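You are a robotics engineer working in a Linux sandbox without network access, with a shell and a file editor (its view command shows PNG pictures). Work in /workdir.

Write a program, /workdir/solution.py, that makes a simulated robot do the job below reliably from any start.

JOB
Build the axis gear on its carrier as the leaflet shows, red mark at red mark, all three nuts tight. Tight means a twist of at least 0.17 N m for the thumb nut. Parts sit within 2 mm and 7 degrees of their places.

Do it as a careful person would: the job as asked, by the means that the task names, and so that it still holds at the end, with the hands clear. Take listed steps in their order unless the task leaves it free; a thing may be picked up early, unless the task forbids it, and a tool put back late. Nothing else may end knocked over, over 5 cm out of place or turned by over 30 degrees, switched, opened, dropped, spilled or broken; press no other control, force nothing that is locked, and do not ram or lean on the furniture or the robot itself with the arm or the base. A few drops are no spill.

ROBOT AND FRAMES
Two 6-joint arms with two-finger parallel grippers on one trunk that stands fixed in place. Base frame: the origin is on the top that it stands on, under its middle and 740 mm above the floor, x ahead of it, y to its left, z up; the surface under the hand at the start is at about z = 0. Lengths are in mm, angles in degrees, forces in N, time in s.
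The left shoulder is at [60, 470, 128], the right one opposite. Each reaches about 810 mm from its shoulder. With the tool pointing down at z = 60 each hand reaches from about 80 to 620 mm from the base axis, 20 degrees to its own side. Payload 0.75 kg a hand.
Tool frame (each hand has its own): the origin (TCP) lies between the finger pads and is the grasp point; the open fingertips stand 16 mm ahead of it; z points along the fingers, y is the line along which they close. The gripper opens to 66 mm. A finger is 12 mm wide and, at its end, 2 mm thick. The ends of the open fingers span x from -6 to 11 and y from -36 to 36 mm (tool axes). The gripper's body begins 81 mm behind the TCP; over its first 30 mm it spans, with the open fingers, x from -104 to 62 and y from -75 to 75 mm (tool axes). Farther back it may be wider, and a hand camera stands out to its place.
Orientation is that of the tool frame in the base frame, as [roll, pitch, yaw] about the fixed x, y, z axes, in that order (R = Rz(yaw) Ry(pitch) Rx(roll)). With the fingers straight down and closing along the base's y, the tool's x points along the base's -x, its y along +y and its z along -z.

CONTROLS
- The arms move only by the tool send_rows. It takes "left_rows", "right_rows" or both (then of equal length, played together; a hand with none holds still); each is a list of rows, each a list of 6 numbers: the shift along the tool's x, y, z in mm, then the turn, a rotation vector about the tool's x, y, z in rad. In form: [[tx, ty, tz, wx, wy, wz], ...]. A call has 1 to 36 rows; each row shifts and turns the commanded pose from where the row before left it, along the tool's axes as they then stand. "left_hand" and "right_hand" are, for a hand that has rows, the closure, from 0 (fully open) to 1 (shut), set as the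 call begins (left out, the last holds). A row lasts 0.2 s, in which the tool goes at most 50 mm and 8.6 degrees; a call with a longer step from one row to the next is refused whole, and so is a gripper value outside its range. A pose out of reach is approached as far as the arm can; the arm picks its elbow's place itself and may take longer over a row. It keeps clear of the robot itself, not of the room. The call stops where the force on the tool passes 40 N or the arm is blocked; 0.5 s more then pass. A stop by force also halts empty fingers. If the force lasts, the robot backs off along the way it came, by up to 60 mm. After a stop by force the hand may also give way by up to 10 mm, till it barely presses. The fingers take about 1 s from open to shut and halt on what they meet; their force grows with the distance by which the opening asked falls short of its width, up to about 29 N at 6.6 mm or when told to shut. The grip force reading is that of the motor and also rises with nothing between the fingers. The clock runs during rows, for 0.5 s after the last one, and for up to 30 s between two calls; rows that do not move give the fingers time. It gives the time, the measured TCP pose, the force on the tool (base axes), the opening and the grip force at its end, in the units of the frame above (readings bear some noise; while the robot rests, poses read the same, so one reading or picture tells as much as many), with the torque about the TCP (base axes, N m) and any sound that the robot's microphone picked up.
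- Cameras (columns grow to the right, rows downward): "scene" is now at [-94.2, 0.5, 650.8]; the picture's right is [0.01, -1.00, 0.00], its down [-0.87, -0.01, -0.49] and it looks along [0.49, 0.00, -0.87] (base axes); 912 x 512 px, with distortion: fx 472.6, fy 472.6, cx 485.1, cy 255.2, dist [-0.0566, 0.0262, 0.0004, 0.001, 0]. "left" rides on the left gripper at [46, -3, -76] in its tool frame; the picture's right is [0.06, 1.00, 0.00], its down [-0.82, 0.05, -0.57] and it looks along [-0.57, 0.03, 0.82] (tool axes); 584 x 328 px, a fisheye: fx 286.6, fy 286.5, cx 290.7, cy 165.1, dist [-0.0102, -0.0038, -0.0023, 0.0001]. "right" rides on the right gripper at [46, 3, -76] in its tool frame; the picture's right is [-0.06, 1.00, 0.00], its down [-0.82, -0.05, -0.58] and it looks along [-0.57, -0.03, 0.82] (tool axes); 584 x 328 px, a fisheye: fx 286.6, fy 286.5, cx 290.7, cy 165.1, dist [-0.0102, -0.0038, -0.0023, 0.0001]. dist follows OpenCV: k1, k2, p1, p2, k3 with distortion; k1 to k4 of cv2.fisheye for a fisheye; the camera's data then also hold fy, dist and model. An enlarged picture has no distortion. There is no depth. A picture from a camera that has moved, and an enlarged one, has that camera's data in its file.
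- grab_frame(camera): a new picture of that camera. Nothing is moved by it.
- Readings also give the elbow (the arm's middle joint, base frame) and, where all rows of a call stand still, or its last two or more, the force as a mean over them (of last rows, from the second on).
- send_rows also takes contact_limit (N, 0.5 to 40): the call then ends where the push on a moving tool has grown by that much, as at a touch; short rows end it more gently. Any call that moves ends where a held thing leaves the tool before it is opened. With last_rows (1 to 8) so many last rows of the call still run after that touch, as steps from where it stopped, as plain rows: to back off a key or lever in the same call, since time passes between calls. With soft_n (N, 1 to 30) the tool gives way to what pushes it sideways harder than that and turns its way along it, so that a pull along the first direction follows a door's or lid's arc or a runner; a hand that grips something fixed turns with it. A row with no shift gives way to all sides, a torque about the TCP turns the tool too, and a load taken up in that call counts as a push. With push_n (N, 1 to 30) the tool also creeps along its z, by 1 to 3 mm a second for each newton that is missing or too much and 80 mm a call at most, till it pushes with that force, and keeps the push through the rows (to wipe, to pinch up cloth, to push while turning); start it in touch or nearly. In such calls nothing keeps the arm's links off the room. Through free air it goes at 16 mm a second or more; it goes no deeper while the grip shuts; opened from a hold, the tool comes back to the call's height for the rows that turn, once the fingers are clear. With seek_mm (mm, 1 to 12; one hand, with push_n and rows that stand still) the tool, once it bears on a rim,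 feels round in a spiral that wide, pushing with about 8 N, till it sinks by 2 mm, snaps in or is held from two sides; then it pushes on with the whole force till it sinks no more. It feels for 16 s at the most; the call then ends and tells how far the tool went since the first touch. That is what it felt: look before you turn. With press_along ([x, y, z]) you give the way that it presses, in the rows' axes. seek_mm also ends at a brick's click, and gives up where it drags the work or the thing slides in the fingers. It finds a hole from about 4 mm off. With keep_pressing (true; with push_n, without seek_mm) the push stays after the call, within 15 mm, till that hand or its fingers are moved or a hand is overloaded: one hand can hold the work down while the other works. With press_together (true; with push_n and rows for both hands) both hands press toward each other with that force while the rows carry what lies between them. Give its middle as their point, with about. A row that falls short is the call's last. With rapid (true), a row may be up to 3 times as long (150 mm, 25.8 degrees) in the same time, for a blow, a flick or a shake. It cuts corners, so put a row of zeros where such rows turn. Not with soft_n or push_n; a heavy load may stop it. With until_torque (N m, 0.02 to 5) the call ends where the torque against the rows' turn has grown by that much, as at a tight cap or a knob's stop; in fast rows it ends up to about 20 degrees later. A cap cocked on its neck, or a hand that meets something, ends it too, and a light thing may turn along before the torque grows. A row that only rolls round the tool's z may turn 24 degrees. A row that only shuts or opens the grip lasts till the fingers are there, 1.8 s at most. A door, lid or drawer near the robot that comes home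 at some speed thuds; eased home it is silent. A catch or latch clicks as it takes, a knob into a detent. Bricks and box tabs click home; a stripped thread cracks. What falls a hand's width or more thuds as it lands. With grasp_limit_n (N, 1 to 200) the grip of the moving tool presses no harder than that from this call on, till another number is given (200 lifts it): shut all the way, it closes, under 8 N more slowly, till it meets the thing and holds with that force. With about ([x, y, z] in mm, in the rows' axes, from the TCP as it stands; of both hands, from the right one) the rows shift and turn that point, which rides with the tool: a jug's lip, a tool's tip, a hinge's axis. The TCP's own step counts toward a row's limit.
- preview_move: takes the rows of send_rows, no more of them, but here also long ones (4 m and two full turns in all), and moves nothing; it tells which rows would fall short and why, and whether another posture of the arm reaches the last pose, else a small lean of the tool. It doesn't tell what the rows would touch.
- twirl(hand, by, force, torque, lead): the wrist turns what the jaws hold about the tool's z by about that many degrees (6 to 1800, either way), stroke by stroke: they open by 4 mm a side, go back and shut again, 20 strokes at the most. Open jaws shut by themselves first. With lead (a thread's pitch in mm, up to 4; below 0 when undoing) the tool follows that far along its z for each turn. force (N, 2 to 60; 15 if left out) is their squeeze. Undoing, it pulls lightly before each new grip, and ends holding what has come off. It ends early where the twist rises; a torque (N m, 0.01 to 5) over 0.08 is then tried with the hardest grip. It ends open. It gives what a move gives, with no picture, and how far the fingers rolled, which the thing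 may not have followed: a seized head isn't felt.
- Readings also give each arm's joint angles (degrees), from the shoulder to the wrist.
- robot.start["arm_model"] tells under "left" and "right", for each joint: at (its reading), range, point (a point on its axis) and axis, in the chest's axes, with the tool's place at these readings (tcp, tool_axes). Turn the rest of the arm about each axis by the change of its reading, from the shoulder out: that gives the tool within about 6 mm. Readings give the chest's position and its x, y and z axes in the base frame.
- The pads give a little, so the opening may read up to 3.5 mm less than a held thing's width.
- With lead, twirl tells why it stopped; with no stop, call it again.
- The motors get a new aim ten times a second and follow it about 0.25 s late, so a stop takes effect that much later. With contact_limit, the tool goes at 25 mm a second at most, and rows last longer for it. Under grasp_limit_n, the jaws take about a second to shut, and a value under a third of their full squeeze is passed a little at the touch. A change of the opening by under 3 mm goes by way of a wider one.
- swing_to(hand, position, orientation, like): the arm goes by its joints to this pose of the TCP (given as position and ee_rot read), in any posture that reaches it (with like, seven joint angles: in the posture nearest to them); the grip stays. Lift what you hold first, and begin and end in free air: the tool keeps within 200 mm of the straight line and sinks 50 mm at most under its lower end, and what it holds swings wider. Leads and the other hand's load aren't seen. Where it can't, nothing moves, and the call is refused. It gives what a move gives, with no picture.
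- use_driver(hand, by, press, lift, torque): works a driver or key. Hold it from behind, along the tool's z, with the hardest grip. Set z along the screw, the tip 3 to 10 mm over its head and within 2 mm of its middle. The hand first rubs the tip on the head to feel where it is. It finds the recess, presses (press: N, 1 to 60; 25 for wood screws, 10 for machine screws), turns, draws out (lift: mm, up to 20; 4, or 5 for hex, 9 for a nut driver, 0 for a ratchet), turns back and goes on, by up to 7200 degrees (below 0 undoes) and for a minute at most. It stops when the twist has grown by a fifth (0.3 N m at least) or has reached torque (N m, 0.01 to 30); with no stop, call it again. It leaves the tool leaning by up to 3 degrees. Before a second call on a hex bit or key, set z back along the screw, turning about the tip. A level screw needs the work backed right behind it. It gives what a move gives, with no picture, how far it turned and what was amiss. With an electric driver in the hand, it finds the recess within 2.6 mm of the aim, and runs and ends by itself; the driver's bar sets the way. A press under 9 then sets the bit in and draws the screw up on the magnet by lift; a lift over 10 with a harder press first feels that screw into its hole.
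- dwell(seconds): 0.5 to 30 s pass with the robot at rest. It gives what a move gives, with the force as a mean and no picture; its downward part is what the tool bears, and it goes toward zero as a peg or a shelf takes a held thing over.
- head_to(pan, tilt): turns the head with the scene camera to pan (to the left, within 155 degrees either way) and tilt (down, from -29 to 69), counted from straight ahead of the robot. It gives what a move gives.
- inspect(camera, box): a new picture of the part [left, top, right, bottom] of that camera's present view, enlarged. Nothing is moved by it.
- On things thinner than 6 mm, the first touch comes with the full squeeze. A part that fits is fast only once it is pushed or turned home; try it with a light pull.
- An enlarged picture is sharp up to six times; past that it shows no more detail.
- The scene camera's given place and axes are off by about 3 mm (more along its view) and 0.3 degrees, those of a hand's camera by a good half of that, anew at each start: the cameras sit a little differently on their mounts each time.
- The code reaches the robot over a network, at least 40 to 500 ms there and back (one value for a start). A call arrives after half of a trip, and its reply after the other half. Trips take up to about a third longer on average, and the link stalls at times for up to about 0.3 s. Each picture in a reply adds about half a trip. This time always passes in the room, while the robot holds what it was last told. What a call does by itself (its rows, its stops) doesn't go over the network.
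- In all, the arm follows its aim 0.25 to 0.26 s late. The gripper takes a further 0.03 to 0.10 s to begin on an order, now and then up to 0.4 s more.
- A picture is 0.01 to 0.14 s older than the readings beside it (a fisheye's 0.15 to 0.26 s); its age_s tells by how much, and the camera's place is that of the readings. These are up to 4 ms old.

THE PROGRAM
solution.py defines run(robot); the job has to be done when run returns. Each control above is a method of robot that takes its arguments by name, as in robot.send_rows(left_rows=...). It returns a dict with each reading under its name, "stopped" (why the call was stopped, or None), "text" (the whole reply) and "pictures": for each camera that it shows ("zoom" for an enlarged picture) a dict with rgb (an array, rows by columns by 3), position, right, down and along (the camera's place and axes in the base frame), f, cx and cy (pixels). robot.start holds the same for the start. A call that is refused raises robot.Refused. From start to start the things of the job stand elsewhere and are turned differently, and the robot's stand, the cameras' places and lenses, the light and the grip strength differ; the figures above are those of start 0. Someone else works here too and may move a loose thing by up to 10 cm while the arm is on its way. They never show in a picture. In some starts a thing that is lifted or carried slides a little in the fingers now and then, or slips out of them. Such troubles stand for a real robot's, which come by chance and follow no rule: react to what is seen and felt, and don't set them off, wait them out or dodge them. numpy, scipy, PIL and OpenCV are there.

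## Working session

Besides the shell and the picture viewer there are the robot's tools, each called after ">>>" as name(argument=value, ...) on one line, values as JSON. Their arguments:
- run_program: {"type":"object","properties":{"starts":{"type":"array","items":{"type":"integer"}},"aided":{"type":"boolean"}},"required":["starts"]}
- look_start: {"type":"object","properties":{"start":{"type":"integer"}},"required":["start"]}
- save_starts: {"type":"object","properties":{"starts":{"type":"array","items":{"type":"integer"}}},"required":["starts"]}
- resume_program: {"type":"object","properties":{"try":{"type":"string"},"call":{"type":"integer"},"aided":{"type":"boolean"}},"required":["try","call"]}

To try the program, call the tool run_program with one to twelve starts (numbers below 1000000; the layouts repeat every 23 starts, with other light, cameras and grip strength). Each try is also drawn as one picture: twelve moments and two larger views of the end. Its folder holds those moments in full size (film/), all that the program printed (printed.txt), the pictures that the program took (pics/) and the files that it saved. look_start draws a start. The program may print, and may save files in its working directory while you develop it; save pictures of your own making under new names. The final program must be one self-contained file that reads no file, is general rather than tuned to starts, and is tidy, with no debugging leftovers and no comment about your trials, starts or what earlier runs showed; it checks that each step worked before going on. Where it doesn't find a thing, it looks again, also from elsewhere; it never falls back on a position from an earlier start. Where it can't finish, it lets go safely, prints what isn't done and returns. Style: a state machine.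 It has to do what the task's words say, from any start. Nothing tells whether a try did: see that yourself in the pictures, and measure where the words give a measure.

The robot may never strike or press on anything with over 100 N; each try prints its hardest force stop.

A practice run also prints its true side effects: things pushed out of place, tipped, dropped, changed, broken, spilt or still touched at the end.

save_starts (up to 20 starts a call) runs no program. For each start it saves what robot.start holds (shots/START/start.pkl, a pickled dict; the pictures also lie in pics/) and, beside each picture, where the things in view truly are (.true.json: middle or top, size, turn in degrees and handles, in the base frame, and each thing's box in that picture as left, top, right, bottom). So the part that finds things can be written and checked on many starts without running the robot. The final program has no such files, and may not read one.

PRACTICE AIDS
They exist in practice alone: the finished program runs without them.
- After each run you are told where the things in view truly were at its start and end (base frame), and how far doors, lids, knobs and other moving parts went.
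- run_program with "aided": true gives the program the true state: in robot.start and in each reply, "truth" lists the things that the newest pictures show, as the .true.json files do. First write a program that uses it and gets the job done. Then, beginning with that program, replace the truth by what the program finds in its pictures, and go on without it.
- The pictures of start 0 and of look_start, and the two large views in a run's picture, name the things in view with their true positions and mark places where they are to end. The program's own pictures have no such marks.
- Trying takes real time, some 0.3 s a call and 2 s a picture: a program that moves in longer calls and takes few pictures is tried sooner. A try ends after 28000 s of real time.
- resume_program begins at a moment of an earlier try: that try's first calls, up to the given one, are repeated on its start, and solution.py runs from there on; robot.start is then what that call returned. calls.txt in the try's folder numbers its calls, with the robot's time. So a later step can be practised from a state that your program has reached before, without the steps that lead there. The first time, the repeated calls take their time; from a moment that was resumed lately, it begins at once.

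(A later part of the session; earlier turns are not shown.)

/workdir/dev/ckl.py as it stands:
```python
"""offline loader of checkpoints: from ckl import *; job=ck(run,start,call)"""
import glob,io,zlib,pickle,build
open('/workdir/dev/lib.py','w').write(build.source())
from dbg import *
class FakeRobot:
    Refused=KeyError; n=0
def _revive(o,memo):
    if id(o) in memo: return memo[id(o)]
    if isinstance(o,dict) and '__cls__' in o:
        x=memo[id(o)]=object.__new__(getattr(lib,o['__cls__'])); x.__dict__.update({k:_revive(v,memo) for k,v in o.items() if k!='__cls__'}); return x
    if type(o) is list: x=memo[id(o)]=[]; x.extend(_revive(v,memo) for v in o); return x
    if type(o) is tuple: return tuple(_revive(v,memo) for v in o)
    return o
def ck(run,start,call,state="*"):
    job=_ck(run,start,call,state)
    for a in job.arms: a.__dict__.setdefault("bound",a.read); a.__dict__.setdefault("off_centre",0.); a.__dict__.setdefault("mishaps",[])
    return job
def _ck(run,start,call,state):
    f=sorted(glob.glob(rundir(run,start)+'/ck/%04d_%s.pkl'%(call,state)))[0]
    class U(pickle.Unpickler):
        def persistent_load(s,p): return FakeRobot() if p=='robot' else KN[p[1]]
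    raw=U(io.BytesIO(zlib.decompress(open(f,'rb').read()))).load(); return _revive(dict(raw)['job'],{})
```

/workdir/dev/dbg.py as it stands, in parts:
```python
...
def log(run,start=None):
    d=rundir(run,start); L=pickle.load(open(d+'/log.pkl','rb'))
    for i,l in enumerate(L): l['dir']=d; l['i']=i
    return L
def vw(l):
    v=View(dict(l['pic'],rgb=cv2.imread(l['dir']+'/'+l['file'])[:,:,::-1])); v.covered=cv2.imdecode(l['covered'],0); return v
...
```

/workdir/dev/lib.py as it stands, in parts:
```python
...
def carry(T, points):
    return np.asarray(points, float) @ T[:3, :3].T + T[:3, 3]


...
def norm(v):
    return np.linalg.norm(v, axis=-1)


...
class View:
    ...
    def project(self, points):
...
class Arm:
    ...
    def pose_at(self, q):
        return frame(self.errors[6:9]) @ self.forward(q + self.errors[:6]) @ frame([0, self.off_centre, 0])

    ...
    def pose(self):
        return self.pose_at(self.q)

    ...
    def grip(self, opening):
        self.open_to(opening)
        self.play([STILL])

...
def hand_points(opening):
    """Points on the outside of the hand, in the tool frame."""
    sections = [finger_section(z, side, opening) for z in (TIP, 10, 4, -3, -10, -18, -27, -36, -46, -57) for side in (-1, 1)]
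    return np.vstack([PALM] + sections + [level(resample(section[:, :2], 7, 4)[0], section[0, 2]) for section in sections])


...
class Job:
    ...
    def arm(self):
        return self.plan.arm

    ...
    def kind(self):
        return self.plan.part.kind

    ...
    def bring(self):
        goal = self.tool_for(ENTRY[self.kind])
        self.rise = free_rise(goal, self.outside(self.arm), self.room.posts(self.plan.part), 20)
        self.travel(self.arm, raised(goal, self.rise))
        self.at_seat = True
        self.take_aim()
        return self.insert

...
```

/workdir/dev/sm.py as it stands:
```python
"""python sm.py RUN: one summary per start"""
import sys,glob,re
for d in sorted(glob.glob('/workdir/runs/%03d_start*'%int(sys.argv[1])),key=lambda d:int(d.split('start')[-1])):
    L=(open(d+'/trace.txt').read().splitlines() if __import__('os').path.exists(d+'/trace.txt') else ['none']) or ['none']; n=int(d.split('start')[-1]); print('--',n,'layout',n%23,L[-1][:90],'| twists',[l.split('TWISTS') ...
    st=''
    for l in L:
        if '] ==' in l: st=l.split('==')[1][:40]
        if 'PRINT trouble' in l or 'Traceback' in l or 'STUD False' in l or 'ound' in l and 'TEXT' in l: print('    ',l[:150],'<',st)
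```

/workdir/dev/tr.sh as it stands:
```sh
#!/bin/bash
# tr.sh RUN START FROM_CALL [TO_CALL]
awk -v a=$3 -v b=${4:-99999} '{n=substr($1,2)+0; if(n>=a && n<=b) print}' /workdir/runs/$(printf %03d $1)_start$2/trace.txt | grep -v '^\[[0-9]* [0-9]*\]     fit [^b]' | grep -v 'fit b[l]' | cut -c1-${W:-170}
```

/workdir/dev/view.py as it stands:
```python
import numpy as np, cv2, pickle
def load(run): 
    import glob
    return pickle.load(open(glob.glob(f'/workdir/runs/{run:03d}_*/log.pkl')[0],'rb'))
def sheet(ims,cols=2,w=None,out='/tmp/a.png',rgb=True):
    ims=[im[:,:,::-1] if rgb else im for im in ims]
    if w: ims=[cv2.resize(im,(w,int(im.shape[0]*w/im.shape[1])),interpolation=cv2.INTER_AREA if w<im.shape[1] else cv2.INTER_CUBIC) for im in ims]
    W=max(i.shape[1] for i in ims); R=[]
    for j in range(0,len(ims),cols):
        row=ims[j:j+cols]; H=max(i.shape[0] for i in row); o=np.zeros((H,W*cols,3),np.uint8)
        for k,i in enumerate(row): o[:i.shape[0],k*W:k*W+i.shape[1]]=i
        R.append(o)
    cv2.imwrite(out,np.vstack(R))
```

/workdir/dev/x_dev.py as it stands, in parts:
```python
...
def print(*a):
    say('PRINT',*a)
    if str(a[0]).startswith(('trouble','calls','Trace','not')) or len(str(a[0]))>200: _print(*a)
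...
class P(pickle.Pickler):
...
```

```bash
cd /workdir/dev; python sm.py 31 | cut -c1-200; grep -H "LODGED\|dropped" ../runs/031_start*/trace.txt | sed 's/.*runs\///; s/trace.txt//' | cut -c1-150
```

```text
-- 182 layout 21 [317 528] PRINT calls 317 real 1019 s left 14 | twists [] relays 0
     [58 88] PRINT trouble: injected drop ring <  grasp ring
     [82 139] PRINT trouble: injected drop ring <  grasp ring
     [101 170] PRINT trouble: the ring is not where it was <  approach ring left lean 10 cost 13.4  r
     [160 271] PRINT trouble: the left arm fell short: stopped in row 8 (left hand): the held thing left the tool; the commanded pose is now the measured o <  bring blue disc
     [184 312] PRINT trouble: the left arm fell short: stopped in row 7 (left hand): the force on the tool passed its limit at 40 N (the readings are from  <  bring blue disc
     [185 316] PRINT trouble: the left arm fell short: stopped in row 5 (left hand): the held thing left the tool; the commanded pose is now the measured o <  set_down blue disc
     [246 410] PRINT trouble: injected drop red disc <  grasp red disc
     [287 479] PRINT trouble: injected drop cover <  grasp cover
-- 183 layout 22 [298 620] PRINT calls 298 real 1027 s left 14 | twists [] relays 2
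     [58 110] PRINT trouble: injected drop ring <  grasp ring
     [113 234] PRINT trouble: the left arm fell short: out of reach <  approach blue disc left lean 10 cost 7.
     [140 296] PRINT trouble: injected drop blue disc <  grasp blue disc
     [224 483] PRINT trouble: injected drop red disc <  grasp red disc
     [268 566] PRINT trouble: injected drop cover <  grasp cover
-- 184 layout 0 [380 548] PRINT calls 380 real 912 s left 16 | twists [] relays 0
     [58 90] PRINT trouble: injected drop ring <  grasp ring
     [82 141] PRINT trouble: injected drop ring <  grasp ring
     [163 286] PRINT trouble: injected drop black cam <  grasp black cam
     [271 422] PRINT trouble: no black cam can be taken <  choose black cam
     [379 546] PRINT trouble: no black cam can be taken <  choose black cam
-- 185 layout 1 [287 614] PRINT calls 287 real 1040 s left 14 | twists [] relays 0
     [55 110] PRINT trouble: injected drop ring <  grasp ring
     [93 199] PRINT trouble: the ring sits badly <  check ring
     [137 297] PRINT trouble: injected drop blue disc <  grasp blue disc
     [190 412] PRINT trouble: the red disc is not where it was <  approach red disc left lean 0 cost 5.3 
     [214 457] PRINT trouble: injected drop red disc <  grasp red disc
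     [257 550] PRINT trouble: injected drop cover <  grasp cover
-- 186 layout 2 [247 436] PRINT calls 247 real 835 s left 14 | twists [] relays 0
     [56 95] PRINT trouble: injected drop ring <  grasp ring
     [80 148] PRINT trouble: injected drop ring <  grasp ring
     [174 315] PRINT trouble: injected drop red disc <  grasp red disc
     [216 388] PRINT trouble: injected drop cover <  grasp cover
-- 187 layout 3 [303 503] PRINT calls 303 real 971 s left 15 | twists [] relays 4
     [59 90] PRINT trouble: injected drop ring <  grasp ring
     [120 201] PRINT trouble: injected drop blue disc <  grasp blue disc
     [159 262] PRINT trouble: the left arm fell short: stopped in row 10 (left hand): the held thing left the tool; the commanded pose is now the measured  <  set_down black cam
     [213 359] PRINT trouble: injected drop red disc <  grasp red disc
     [236 400] PRINT trouble: the grip missed the red disc <  grasp red disc
     [255 424] PRINT trouble: the red disc is not where it was <  approach red disc left lean -40 cost 27
     [278 468] PRINT trouble: the grip missed the red disc <  grasp red disc
     [302 502] PRINT trouble: the left arm fell short: stopped in row 6 (left hand): the force on the tool passed its limit at 40 N (the readings are from  <  bring red disc
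-- 188 layout 4 [382 556] PRINT calls 382 real 994 s left 16 | twists [] relays 1
     [52 83] PRINT trouble: injected drop ring <  grasp ring
     [76 133] PRINT trouble: injected drop ring <  grasp ring
     [165 298] PRINT trouble: injected drop black cam <  grasp black cam
     [273 431] PRINT trouble: no black cam can be taken <  choose black cam
     [381 555] PRINT trouble: no black cam can be taken <  choose black cam
-- 189 layout 5 [279 465] PRINT calls 279 real 933 s left 17 | twists [] relays 0
     [58 91] PRINT trouble: injected drop ring <  grasp ring
     [119 207] PRINT trouble: injected drop blue disc <  grasp blue disc
     [141 258] PRINT trouble: the grip missed the blue disc <  grasp blue disc
     [160 302] PRINT trouble: the blue disc is not where it was <  approach blue disc right lean 10 cost 6
     [278 464] PRINT trouble: no blue disc can be taken <  choose blue disc
031_start182/:[58 88] dropped ring [318.64  50.53   0.  ] from base [15.16 32.32  0.  ]
031_start182/:[74 92]   LODGED ring [312.79  41.62  49.71] lean 35 s0.57
031_start182/:[82 139] dropped ring [308.13  84.31   0.  ] from base [ 4.66 66.1   0.  ]
031_start182/:[246 410] dropped red disc [283.46  42.31   0.  ] from base [-20.02  24.1    0.  ]
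031_start182/:[262 414]   LODGED red disc [285.75  42.66  59.9 ] lean 20 s0.61
031_start182/:[287 479] dropped cover [283.8   13.18   0.  ] from base [-19.68  -5.03   0.  ]
031_start182/:[303 483]   LODGED cover [287.78  14.82  81.15] lean 1 s0.59
031_start183/:[58 110] dropped ring [227.27 -40.55   0.  ] from base [-72.98 -10.09   0.  ]
031_start183/:[74 115]   LODGED ring [239.75 -42.33  48.08] lean 43 s0.50
031_start183/:[140 296] dropped blue disc [343.51  18.26   0.  ] from base [43.26 48.72  0.  ]
031_start183/:[156 301]   LODGED blue disc [369.93  46.27  19.45] lean 31 s0.70
031_start183/:[224 483] dropped red disc [261.97 -25.8    0.  ] from base [-38.28   4.66   0.  ]
031_start183/:[268 566] dropped cover [259.97  32.64   0.  ] from base [-40.27  63.1    0.  ]
031_start184/:[58 90] dropped ring [349.44   6.75   0.  ] from base [40.89 33.62  0.  ]
031_start184/:[82 141] dropped ring [249.58   5.26   0.  ] from base [-58.97  32.13   0.  ]
031_start184/:[163 286] dropped black cam [302.06  13.09   0.  ] from base [-6.49 39.96  0.  ]
031_start184/:[179 290]   LODGED 
031_start184/:[287 426]   LODGED 
031_start185/:[55 110] dropped ring [316.27 121.32   0.  ] from base [11.41 48.56  0.  ]
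031_start185/:[71 115]   LODGED ring [308.93 114.7   47.19] lean 42 s0.63
031_start185/:[137 297] dropped blue disc [296.66 107.78   0.  ] from base [-8.2  35.02  0.  ]
031_start185/:[153 302]   LODGED blue disc [287.12  98.9   41.61] lean 0 s0.85
031_start185/:[214 457] dropped red disc [329.21  97.63   0.  ] from base [24.35 24.87  0.  ]
031_start185/:[230 462]   LODGED red disc [358.02  91.29  44.66] lean 10 s0.85
031_start185/:[257 550] dropped cover [277.43  60.88   0.  ] from base [-27.44 -11.88   0.  ]
031_start185/:[273 556]   LODGED cover [264.44  58.7   61.17] lean 49 s0.60
031_start186/:[56 95] dropped ring [228.98 116.3    0.  ] from base [-31.61  46.54   0.  ]
031_start186/:[72 100]   LODGED ring [239.66 113.24  45.15] lean 39 s0.55
031_start186/:[80 148] dropped ring [212.33  95.42   0.  ] from base [-48.26  25.66   0.  ]
031_start186/:[174 315] dropped red disc [270.85 116.74   0.  ] from base [10.27 46.98  0.  ]
031_start186/:[216 388] dropped cover [306.88  15.44   0.  ] from base [ 46.3  -54.32   0.  ]
031_start187/:[59 90] dropped ring [314.    57.05   0.  ] from base [ 6.92 37.12  0.  ]
031_start187/:[75 94]   LODGED ring [318.58  43.42  48.3 ] lean 35 s0.67
031_start187/:[120 201] dropped blue disc [310.32  90.27   0.  ] from base [ 3.23 70.34  0.  ]
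031_start187/:[213 359] dropped red disc [285.98  33.05   0.  ] from base [-21.1   13.12   0.  ]
031_start187/:[229 363]   LODGED red disc [295.57  36.86  66.57] lean 37 s0.84
031_start187/:[271 429]   LODGED red disc [288.6   46.07  63.26] lean 29 s0.84
031_start188/:[52 83] dropped ring [293.32 117.43   0.  ] from base [38.63 48.2   0.  ]
031_start188/:[68 86]   LODGED ring [333.74 150.26  15.04] lean 11 s0.57
031_start188/:[76 133] dropped ring [211.67 113.96   0.  ] from base [-43.02  44.72   0.  ]
031_start188/:[92 136]   LODGED ring [231.81 112.19  44.56] lean 39 s0.63
031_start188/:[165 298] dropped black cam [226.7   88.72   0.  ] from base [-27.99  19.49   0.  ]
031_start188/:[181 302]   LODGED 
031_start188/:[289 435]   LODGED 
031_start189/:[58 91] dropped ring [292.44  43.23   0.  ] from base [-10.72  21.63   0.  ]
031_start189/:[74 95]   LODGED ring [281.84  40.05  48.85] lean 37 s0.73
031_start189/:[119 207] dropped blue disc [279.32  25.45   0.  ] from base [-23.84   3.85   0.  ]
031_start189/:[135 212]   LODGED blue disc [290.77  23.02  67.29] lean 46 s0.72
031_start189/:[176 308]   LODGED 
```

```bash
cd /workdir/dev; W=230 ./tr.sh 31 182 153 215; echo; W=230 ./tr.sh 31 183 106 140; echo; W=200 ./tr.sh 31 189 135 162
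```

```text
[153 257]   look 72
[153 257]     fit base share 0.64 n 765 [-0.18  0.07  0.2  -0.06 -0.08  0.08]
[153 257]     best gold cam share 0.60 n 155 [ 0.02  0.35  0.9   0.26 -0.43  0.6 ] rivals 0.52@2 0.33@7 0.33@15
[153 257]   SEAT gold cam [ 0.02  0.35  0.9   0.26 -0.43  0.6 ]
[153 257] == choose blue disc
[153 257] == approach blue disc left lean -10 cost 6.9  blue disc [198.93 439.73   0.  ]
[156 262]   look 73
[156 262]     best blue disc share 0.55 n 302 [ 1.16  0.18 -0.92 -0.02 -0.03  0.13] rivals 
[156 262] == grasp blue disc
[157 265]   miss [ 1.73 -0.28  1.08] dq [ 0.31 -0.06 -0.26 -0.41  0.13  0.69] F [-0.3  1.8  7.8]
[158 268]   miss [ 0.7  -0.24 -0.11] dq [ 0.04 -0.02  0.01 -0.06 -0.21  0.12] F [-1.1  1.7  8.2]
[159 268]   grip 0 -> 31.3 32.9
[159 268] == bring blue disc
[160 271]   TEXT send_rows stopped in row 8 (left hand): the held thing left the tool; the commanded pose is now the measured one | left joints allow a turn about the tool's z of: [150.0, -190.0] / stopped in row 8 (left hand): th
[160 271] PRINT trouble: the left arm fell short: stopped in row 8 (left hand): the held thing left the tool; the commanded pose is now the measured one
[160 271] == recover blue disc
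[161 272]   grip 42 -> 42.5 0.0
[161 272] == survey blue disc
[178 277]   FOUND blue disc 204 413 0 s0.94 | red disc 432 380 0 s0.91 | cover 150 54 0 s0.85 | sleeve 547 -215 0 s0.84 | black cam 385 229 0 s0.84 | sleeve 409 -237 0 s0.83 | thumb nut 160 -230 0 s0.78 | thumb nut 182 -353 0 s0.7
[178 277] == calibrate blue disc
[178 277] == search blue disc
[178 277] == choose blue disc
[178 277] == approach blue disc left lean 0 cost 5.7  blue disc [203.51 412.7    0.  ]
[181 306]   look 87
[181 306]     best blue disc share 0.67 n 293 [ 1.02 -0.65 -0.83 -0.01  0.09 -0.  ] rivals 
[181 306] == grasp blue disc
[182 309]   miss [ 0.96 -1.04 -0.05] dq [ 0.08  0.27 -0.21  0.17 -0.07 -0.25] F [0.5 1.4 2.2]
[183 310]   grip 0 -> 30.7 32.8
[183 310] == bring blue disc
[184 312]   TEXT send_rows stopped in row 7 (left hand): the force on the tool passed its limit at 40 N (the readings are from after the stop); the commanded pose is now the measured one | left joints allow a turn about the tool's
[184 312] PRINT trouble: the left arm fell short: stopped in row 7 (left hand): the force on the tool passed its limit at 40 N (the readings are from after the stop); the commanded pose is now the measured one
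[184 312] == recover blue disc
[184 312] == set_down blue disc
[185 316]   TEXT send_rows stopped in row 5 (left hand): the held thing left the tool; the commanded pose is now the measured one | left joints allow a turn about the tool's z of: [190.0, -150.0] / stops so far: 1, the hardest at 
[185 316] PRINT trouble: the left arm fell short: stopped in row 5 (left hand): the held thing left the tool; the commanded pose is now the measured one
[185 316] == recover blue disc
[186 317]   grip 42 -> 42.2 0.0
[186 317] == survey blue disc
[203 322]   FOUND blue disc 238 352 0 s0.95 | red disc 432 380 0 s0.91 | cover 150 54 0 s0.85 | sleeve 547 -215 0 s0.84 | black cam 385 229 0 s0.84 | sleeve 409 -237 0 s0.83 | thumb nut 160 -230 0 s0.78 | thumb nut 182 -353 0 s0.7
[203 322] == calibrate blue disc
[203 322] == search blue disc
[203 322] == choose blue disc
[203 322] == approach blue disc left lean 0 cost 6.0  blue disc [237.53 352.23   0.  ]
[206 344]   look 101
[206 344]     best blue disc share 0.69 n 359 [ 1.23  0.12 -0.97  0.01  0.04  0.01] rivals 
[206 344] == grasp blue disc
[207 346]   miss [-0.4  -0.34  0.54] dq [ 0.05 -0.12 -0.03  0.14  0.17 -0.22] F [ 1.4 -0.1  2.5]
[208 348]   grip 0 -> 31.2 33.2
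[208 348] == bring blue disc
[211 353]   look 102
[211 353]     best blue disc share 0.63 n 295 [-1.89 -0.91  0.35  0.24 -0.03 -0.73] rivals 
[211 353]     fit base share 0.54 n 549 [0.03 0.08 0.29 0.11 0.05 0.17]
[211 353] == insert blue disc
[212 356]   miss [0.13 0.85 0.19] dq [ 0.05 -0.33  0.54 -0.27 -0.4   0.09] F [ 0.9 -0.9  1.3]
[214 357]   look 103
[214 357]     best blue disc share 0.62 n 268 [ 0.08  0.46 -0.03 -0.27 -0.35  0.04] rivals 
[214 357]     fit base share 0.59 n 501 [ 0.01  0.3  -0.13 -0.01 -0.13 -0.04]
[215 362]   miss [-0.37  0.89  0.41] dq [ 0.   -0.24  0.34 -0.03 -0.11  0.08] F [ 1.4 -1.5  2.4]

[106 221]   miss [ 0.    0.17 -0.22] dq [ 0.04  0.25 -0.4  -0.08  0.37  0.23] F [0.4 0.3 2. ]
[107 223]   miss [-0.24 -0.13  0.67] dq [ 0.08 -0.38  0.5  -0.14 -0.46  0.21] F [1.9 1.9 2.3]
[107 223] == release gold cam
[108 224]   grip 32.6 -> 33.1 0.1
[109 226] == check gold cam
[111 228]   look 44
[111 228]     fit base share 0.57 n 758 [ 0.2   0.31 -0.17  0.16 -0.05  0.09]
[111 228]     best gold cam share 0.64 n 148 [-0.09 -0.01  0.86  0.04  0.55 -2.51] rivals 0.50@4 0.50@5 0.44@8
[111 228]   SEAT gold cam [-0.09 -0.01  0.86  0.04  0.55 -2.51]
[111 228] == choose blue disc
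[111 228] == approach blue disc left lean 10 cost 7.0  blue disc [ 89.56 301.41   0.  ]
[113 234]   TEXT send_rows None | left hand out of reach, approached as far as the arm can: row 10 (row 10: the arm would meet the robot's body; short by 6.0 mm and 0.0 degrees) / left joints allow a turn about the tool's z of: [1
[113 234] PRINT trouble: the left arm fell short: out of reach
[113 234] == recover blue disc
[114 235]   grip 42 -> 41.9 0.1
[114 235] == survey blue disc
[131 242]   FOUND blue disc 90 301 0 s0.94 | red disc 365 334 0 s0.92 | cover 407 127 0 s0.83 | black cam 590 197 0 s0.82 | sleeve 131 -285 0 s0.82 | sleeve 444 -106 0 s0.80 | thumb nut 357 -414 0 s0.79 | thumb nut 128 -182 0 s0.7
[131 242] == calibrate blue disc
[131 242] == search blue disc
[131 242] == choose blue disc
[131 242] == approach blue disc left lean 10 cost 7.4  blue disc [ 89.55 301.41   0.  ]
[134 280]   look 58
[134 280]     best blue disc share 0.67 n 363 [-1.9   0.13 -0.53 -0.07  0.06 -0.31] rivals 
[134 280] == grasp blue disc
[135 283]   miss [ 0.64 -1.07  1.62] dq [ 0.01 -0.16 -0.31 -0.11  0.37 -0.12] F [ 1.5 -0.3  2.9]
[136 286]   miss [ 0.23 -0.31  0.72] dq [-0.07 -0.19 -0.03  0.05  0.07  0.21] F [ 1.3 -0.4  2.2]
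[137 288]   grip 0 -> 30.1 26.9
[139 294]   grip 42 -> 42.2 0.2
[140 296] dropped blue disc [343.51  18.26   0.  ] from base [43.26 48.72  0.  ]
[140 296] PRINT trouble: injected drop blue disc
[140 296] == recover blue disc

[135 212]   FOUND red disc 456 351 0 s0.91 | black cam 102 351 0 s0.86 | cover 541 -283 0 s0.83 | sleeve 396 -353 0 s0.82 | sleeve 438 -178 0 s0.81 | thumb nut 126 -310 0 s0.79 | thumb nut 438 -295 0 
[135 212]   LODGED blue disc [290.77  23.02  67.29] lean 46 s0.72
[135 212] == calibrate blue disc
[135 212] == search blue disc
[135 212] == choose blue disc
[135 212] == approach blue disc left lean 0 cost 72.5  blue disc [290.77  23.02  67.29]
[138 249]   look 59
[138 249]     best blue disc share 0.55 n 313 [ 0.51 -1.14  0.52  0.18  0.13 -0.08] rivals 
[138 249] == grasp blue disc
[139 253]   miss [-0.74 -2.92  8.23] dq [ 0.44 -0.62 -0.12 -0.96  0.08 -0.08] F [-1.6 -2.6 10.7]
[140 257]   miss [-1.78 -2.48  7.29] dq [ 0.43 -0.56 -0.22 -0.55  0.26 -0.29] F [-5.3 -0.1 13. ]
[141 258]   grip 0 -> 0.0 24.1
[141 258] PRINT trouble: the grip missed the blue disc
[141 258] == recover blue disc
[142 264]   grip 42 -> 11.9 0.0
[142 264] == survey blue disc
[157 268]   FOUND blue disc 291 23 69 s0.72 | red disc 456 351 0 s0.91 | black cam 102 351 0 s0.85 | sleeve 396 -353 0 s0.83 | cover 541 -283 0 s0.82 | sleeve 438 -178 0 s0.82 | thumb nut 126 -310 0 s
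[157 268] == calibrate blue disc
[157 268] == search blue disc
[157 268] == choose blue disc
[157 268] == approach blue disc right lean 10 cost 69.2  blue disc [291.19  23.28  68.55]
[160 302]   look 73
[160 302]     best blue disc share 0.12 n 341 [ 0.83 -2.25 -3.94  0.03 -0.01  4.16] rivals 0.09@6 0.09@4 0.13@7 0.13@9 0.13@5 0.14@6 0.13@5
[160 302] PRINT trouble: the blue disc is not where it was
[160 302] == recover blue disc
[161 303]   grip 42 -> 41.8 0.0
[161 303] == survey blue disc
```

```bash
cd /workdir/dev; python - <<'E'
from dbg import *
ims=[]
def tile(run,st,k,P):
    L=log(run,st); ids=[l['i'] for l in L if l['tag']=='survey'][::13]; V=[vw(l) for l in L[ids[k]:ids[k]+13]]
    if P is None: return V[0].rgb
    return min(V[1:],key=lambda v:norm(v.project(np.array(P,float))-v.size/2)).rgb
ims=[tile(31,182,4,[200,441,0]),tile(31,182,5,[200,441,0]),tile(31,189,2,[290,23,60]),tile(31,189,3,[475,416,0]),tile(31,184,1,[305,-30,0]),tile(31,184,2,[305,-30,0])]
sheet(ims,2,800)
E
```

```text
(no output)
```

View /tmp/a.png

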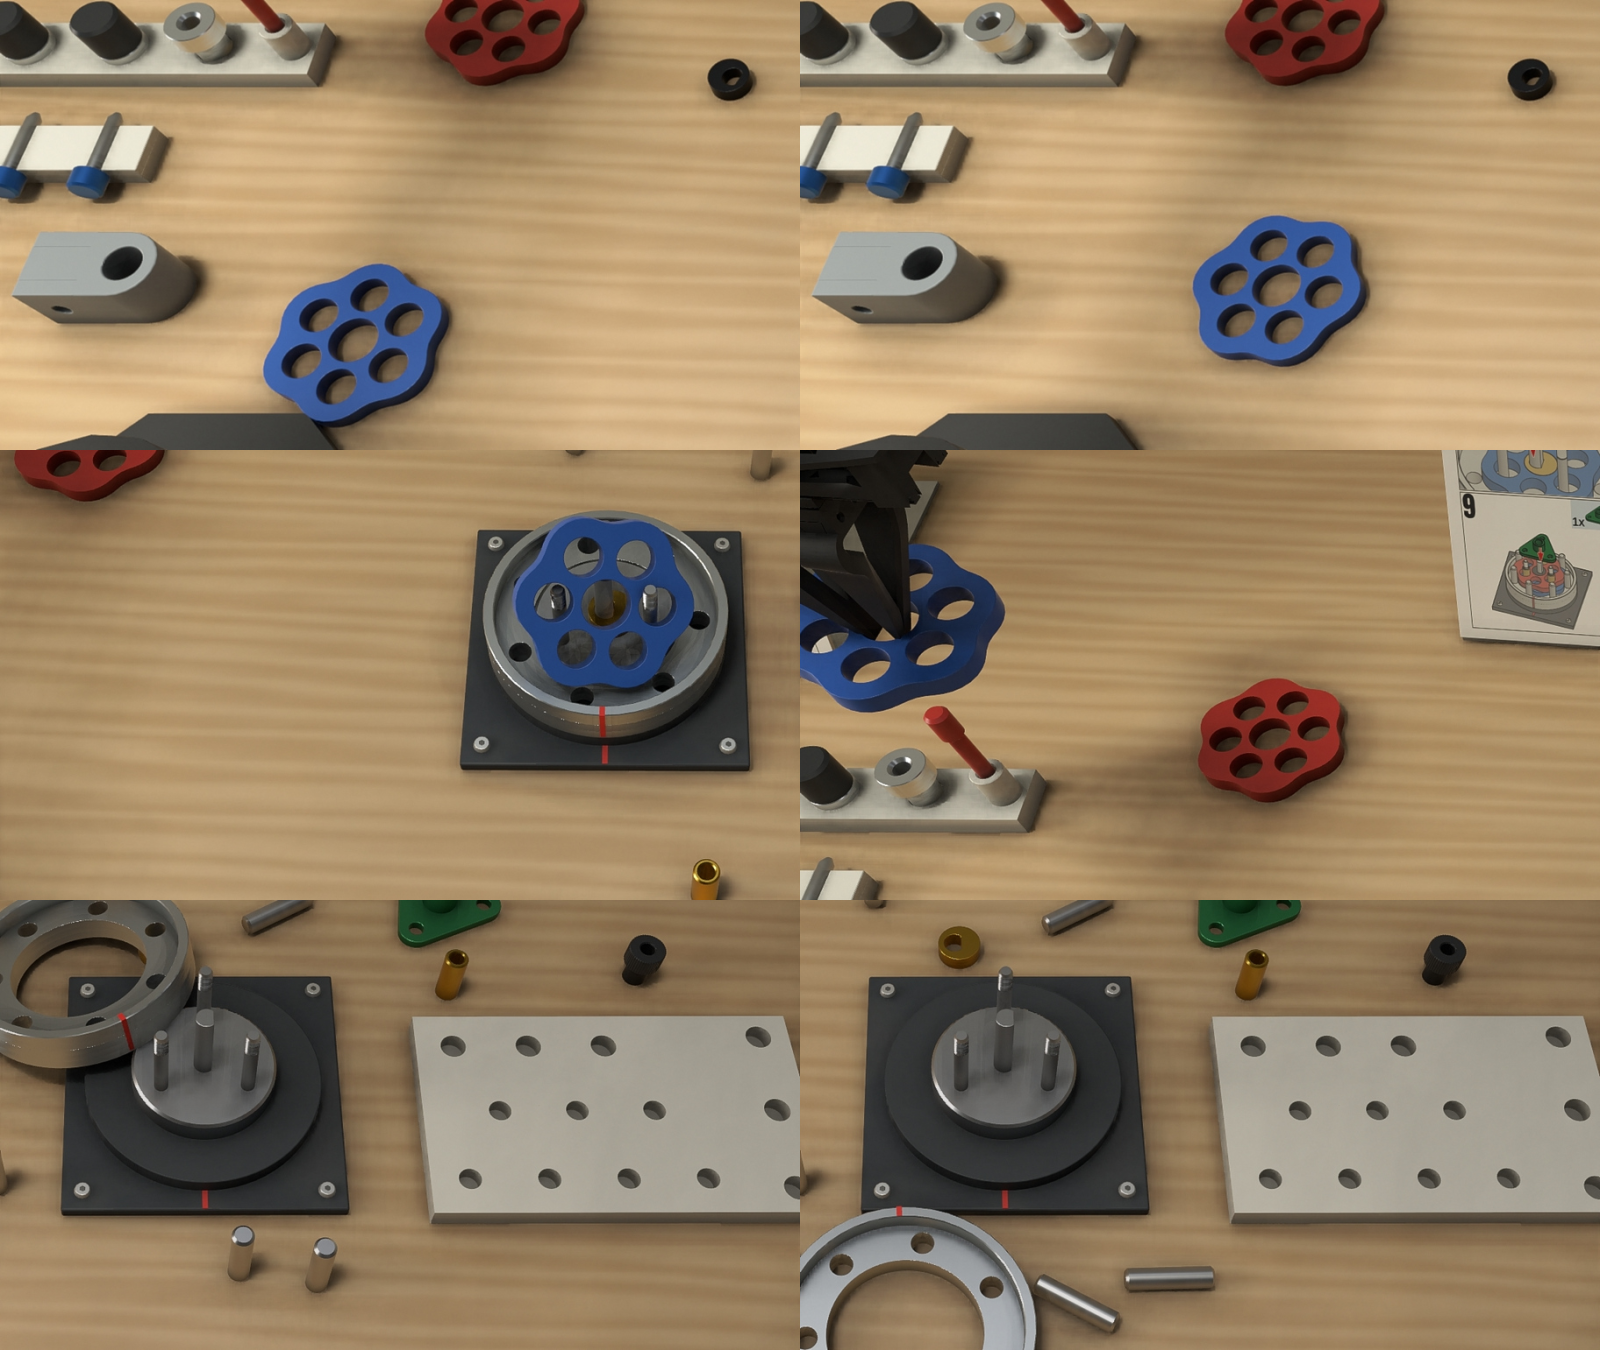

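```bash
cd /workdir/dev; cat > t74.py <<'E'
from ckl import *
import sys
for run,st,call in [eval(a) for a in sys.argv[1:]]:
    job=ck(run,st,call,'bring'); arm=job.arm; print(run,st,'part',job.plan.part.place,'grip',job.plan.grip.width,job.plan.grip.lean)
    def go(path,dragging=True):
        for i,q in enumerate([arm.aim]+path):
            T=arm.pose_at(q); P=carry(T@job.held,job.kind.shape.points); H=carry(T,hand_points(33)); r=norm(P[:,:2]-arm.shoulder[:2]); k=r.argmin()
            print(i,T[:3,3].round(),'q',q.round(),'part min r %.0f z %.0f'%(r[k],P[k,2]),'hand min r %.0f'%norm(H[:,:2]-arm.shoulder[:2]).min())
        raise SystemExit
    arm.go=go
    try: job.bring()
    except SystemExit: pass
    nx=ck(run,st,call+1,'recover'); a=nx.arm; print('stopped at',a.pose[:3,3].round(),a.q.round(),a.reply['left_contact_force'],a.reply['text'][-400:])
E
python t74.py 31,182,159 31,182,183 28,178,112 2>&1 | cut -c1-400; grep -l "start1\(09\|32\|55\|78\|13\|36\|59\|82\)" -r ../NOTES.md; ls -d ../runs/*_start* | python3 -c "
import sys
for l in sys.stdin:
    s=int(l.split('start')[-1])
    if s%23 in (17,21): print(l.strip(),s%23)"
```

```text
31 182 part [200.   440.21  -0.92] grip 31 -10
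0 [215. 426.  17.] q [ 21. -13. 150.  -5.  52. -18.] part min r 98 z -1 hand min r 86
1 [214. 425.  20.] q [ 21. -14. 150.  -5.  53. -18.] part min r 98 z 2 hand min r 86
2 [214. 425.  26.] q [ 21. -15. 150.  -5.  55. -18.] part min r 98 z 8 hand min r 86
3 [215. 426.  29.] q [ 21. -16. 149.  -5.  56. -18.] part min r 98 z 11 hand min r 86
4 [214. 425.  42.] q [ 21. -18. 148.  -5.  60. -18.] part min r 98 z 25 hand min r 86
5 [214. 425.  69.] q [ 21. -23. 145.  -5.  67. -19.] part min r 98 z 51 hand min r 86
6 [215. 426.  82.] q [ 21. -24. 144.  -5.  70. -19.] part min r 98 z 64 hand min r 86
7 [215. 426.  82.] q [ 21. -24. 144.  -5.  70. -19.] part min r 98 z 64 hand min r 86
8 [221. 403.  84.] q [ 26. -21. 141.  -3.  70. -15.] part min r 110 z 67 hand min r 106
9 [233. 357.  89.] q [ 34. -15. 135.  -1.  70.  -6.] part min r 138 z 81 hand min r 147
10 [245. 311.  94.] q [ 40.  -9. 127.   1.  71.   3.] part min r 174 z 85 hand min r 187
11 [257. 266.  98.] q [ 44.  -2. 119.   2.  72.  11.] part min r 216 z 90 hand min r 221
12 [269. 220. 103.] q [ 48.   4. 110.   4.  74.  20.] part min r 261 z 94 hand min r 250
13 [282. 174. 108.] q [ 50.  11. 100.   5.  77.  29.] part min r 307 z 99 hand min r 283
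14 [294. 129. 112.] q [53. 18. 88.  6. 81. 38.] part min r 351 z 104 hand min r 321
15 [306.  83. 117.] q [55. 26. 75.  7. 86. 47.] part min r 397 z 109 hand min r 364
16 [318.  38. 122.] q [56. 36. 57.  7. 93. 55.] part min r 444 z 114 hand min r 409
17 [325.  15. 124.] q [57. 42. 46.  8. 97. 60.] part min r 468 z 106 hand min r 433
18 [325.  15. 124.] q [57. 42. 46.  8. 97. 60.] part min r 468 z 106 hand min r 433
19 [325.  15.  99.] q [57. 42. 51.  8. 93. 59.] part min r 468 z 81 hand min r 433
stopped at [217. 423.  78.] [ 21. -23. 144.  -5.  68. -20.] [0.7, 0.6, 2.5] orce: 0.1
right_joint angles: [4.9, -10.5, 0.0, 104.9, 1.0, 87.0, 2.3]
right_elbow: [65.2, -469.4, 436.8]
left joints allow a turn about the tool's z of: [150.0, -190.0]
chest position: [0.1, -0.1, 128.2]
chest axes: [[1.0, 0.0, 0.0], [0.0, 1.0, 0.0], [0.0, 0.0, 1.0]]
head pan, tilt: [-0.1, 62.0]
stopped in row 8 (left hand): the held thing left the tool; the commanded pose is now the measured one
31 182 part [204.62 413.2   -0.83] grip 31 0
0 [223. 412.  17.] q [ 20. -18. 154.  -0.  45.  19.] part min r 108 z -1 hand min r 91
1 [223. 412.  20.] q [ 20. -19. 153.  -0.  45.  19.] part min r 108 z 2 hand min r 91
2 [223. 412.  26.] q [ 20. -20. 153.  -0.  47.  19.] part min r 108 z 8 hand min r 91
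3 [223. 412.  29.] q [ 20. -21. 153.  -0.  48.  19.] part min r 108 z 11 hand min r 91
4 [223. 412.  42.] q [ 20. -23. 151.  -0.  52.  19.] part min r 108 z 24 hand min r 91
5 [223. 412.  69.] q [ 20. -27. 148.  -0.  59.  19.] part min r 108 z 51 hand min r 91
6 [223. 412.  82.] q [ 20. -29. 146.  -0.  63.  19.] part min r 108 z 64 hand min r 91
7 [223. 412.  82.] q [ 20. -29. 146.  -0.  63.  19.] part min r 108 z 64 hand min r 91
8 [227. 389.  84.] q [ 26. -26. 144.  -0.  63.  15.] part min r 119 z 66 hand min r 107
9 [235. 343.  89.] q [ 36. -20. 138.  -0.  62.   7.] part min r 149 z 71 hand min r 141
10 [243. 297.  94.] q [ 43. -14. 131.  -0.  62.  -1.] part min r 184 z 76 hand min r 176
11 [250. 251.  98.] q [ 49.  -7. 124.  -0.  64. -10.] part min r 224 z 90 hand min r 209
12 [258. 205. 103.] q [ 53.  -0. 115.  -0.  66. -18.] part min r 267 z 95 hand min r 241
13 [266. 159. 108.] q [ 56.   7. 105.  -0.  69. -26.] part min r 312 z 100 hand min r 277
14 [274. 113. 112.] q [ 59.  14.  94.  -0.  72. -34.] part min r 355 z 105 hand min r 317
15 [282.  67. 117.] q [ 61.  22.  81.  -0.  77. -42.] part min r 399 z 109 hand min r 360
16 [290.  21. 122.] q [ 63.  31.  65.  -0.  84. -50.] part min r 444 z 114 hand min r 404
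17 [294.  -2. 124.] q [ 64.  37.  55.  -0.  89. -54.] part min r 468 z 106 hand min r 427
18 [294.  -2. 124.] q [ 64.  37.  55.  -0.  89. -54.] part min r 468 z 106 hand min r 427
19 [294.  -2.  99.] q [ 64.  37.  59.  -0.  84. -54.] part min r 468 z 81 hand min r 427
stopped at [223. 412.  61.] [ 20. -26. 149.  -0.  57.  19.] [0.8, 0.8, 1.3] 9.4, 436.8]
left joints allow a turn about the tool's z of: [190.0, -150.0]
chest position: [0.1, -0.1, 128.2]
chest axes: [[1.0, 0.0, 0.0], [0.0, 1.0, 0.0], [0.0, 0.0, 1.0]]
head pan, tilt: [-0.1, 62.0]
stops so far: 1, the hardest at 40 N
stopped in row 7 (left hand): the force on the tool passed its limit at 40 N (the readings are from after the stop); the commanded pose is now the measured one
28 178 part [209.46 427.17  -0.85] grip 31 0
0 [228. 427.  17.] q [ 14. -19. 154.   1.  46.  10.] part min r 108 z 9 hand min r 94
1 [228. 426.  20.] q [ 14. -20. 154.   1.  46.  10.] part min r 108 z 12 hand min r 94
2 [228. 426.  26.] q [ 14. -21. 153.   1.  48.  10.] part min r 108 z 18 hand min r 94
3 [228. 427.  29.] q [ 14. -21. 153.   1.  49.  10.] part min r 108 z 21 hand min r 94
4 [228. 426.  42.] q [ 14. -24. 152.   1.  53.  10.] part min r 108 z 34 hand min r 94
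5 [228. 426.  69.] q [ 14. -28. 148.   1.  61.  10.] part min r 108 z 61 hand min r 94
6 [228. 427.  82.] q [ 14. -30. 147.   1.  64.  10.] part min r 108 z 74 hand min r 94
7 [228. 427.  82.] q [ 14. -30. 147.   1.  64.  10.] part min r 108 z 74 hand min r 94
8 [234. 404.  85.] q [ 21. -27. 144.   1.  64.  13.] part min r 121 z 76 hand min r 105
9 [245. 358.  89.] q [ 31. -21. 139.   1.  63.  18.] part min r 153 z 81 hand min r 128
10 [257. 313.  94.] q [ 39. -14. 132.   1.  63.  23.] part min r 190 z 86 hand min r 156
11 [268. 267.  99.] q [ 44.  -8. 124.   1.  64.  28.] part min r 229 z 91 hand min r 189
12 [280. 222. 103.] q [ 48.  -1. 115.   1.  66.  34.] part min r 270 z 95 hand min r 227
13 [291. 176. 108.] q [ 52.   6. 106.   1.  69.  39.] part min r 313 z 100 hand min r 267
14 [302. 130. 113.] q [54. 14. 94.  1. 73. 44.] part min r 357 z 105 hand min r 310
15 [314.  85. 117.] q [56. 22. 81.  1. 78. 49.] part min r 401 z 109 hand min r 355
16 [325.  39. 122.] q [58. 31. 66.  1. 85. 54.] part min r 447 z 114 hand min r 401
17 [331.  17. 124.] q [59. 36. 56.  1. 89. 57.] part min r 470 z 106 hand min r 425
18 [331.  17. 124.] q [59. 36. 56.  1. 89. 57.] part min r 470 z 106 hand min r 425
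19 [331.  17.  99.] q [59. 37. 60.  1. 85. 57.] part min r 470 z 81 hand min r 425
stopped at [230. 425.  84.] [ 14. -30. 146.   1.  64.  11.] [3.9, -1.6, 0.7] orce: 0.0
right_joint angles: [4.7, -13.2, 0.0, 107.2, 0.6, 84.6, -2.4]
right_elbow: [50.8, -469.9, 435.2]
left joints allow a turn about the tool's z of: [180.0, -160.0]
chest position: [0.0, -0.1, 128.0]
chest axes: [[1.0, 0.0, 0.0], [0.0, 1.0, 0.0], [0.0, 0.0, 1.0]]
head pan, tilt: [0.1, 62.1]
stopped in row 9 (left hand): the held thing left the tool; the commanded pose is now the measured one
../runs/019_start109 17
../runs/021_start136 21
../runs/025_start159 21
../runs/028_start178 17
../runs/030_start182 21
../runs/031_start182 21
```

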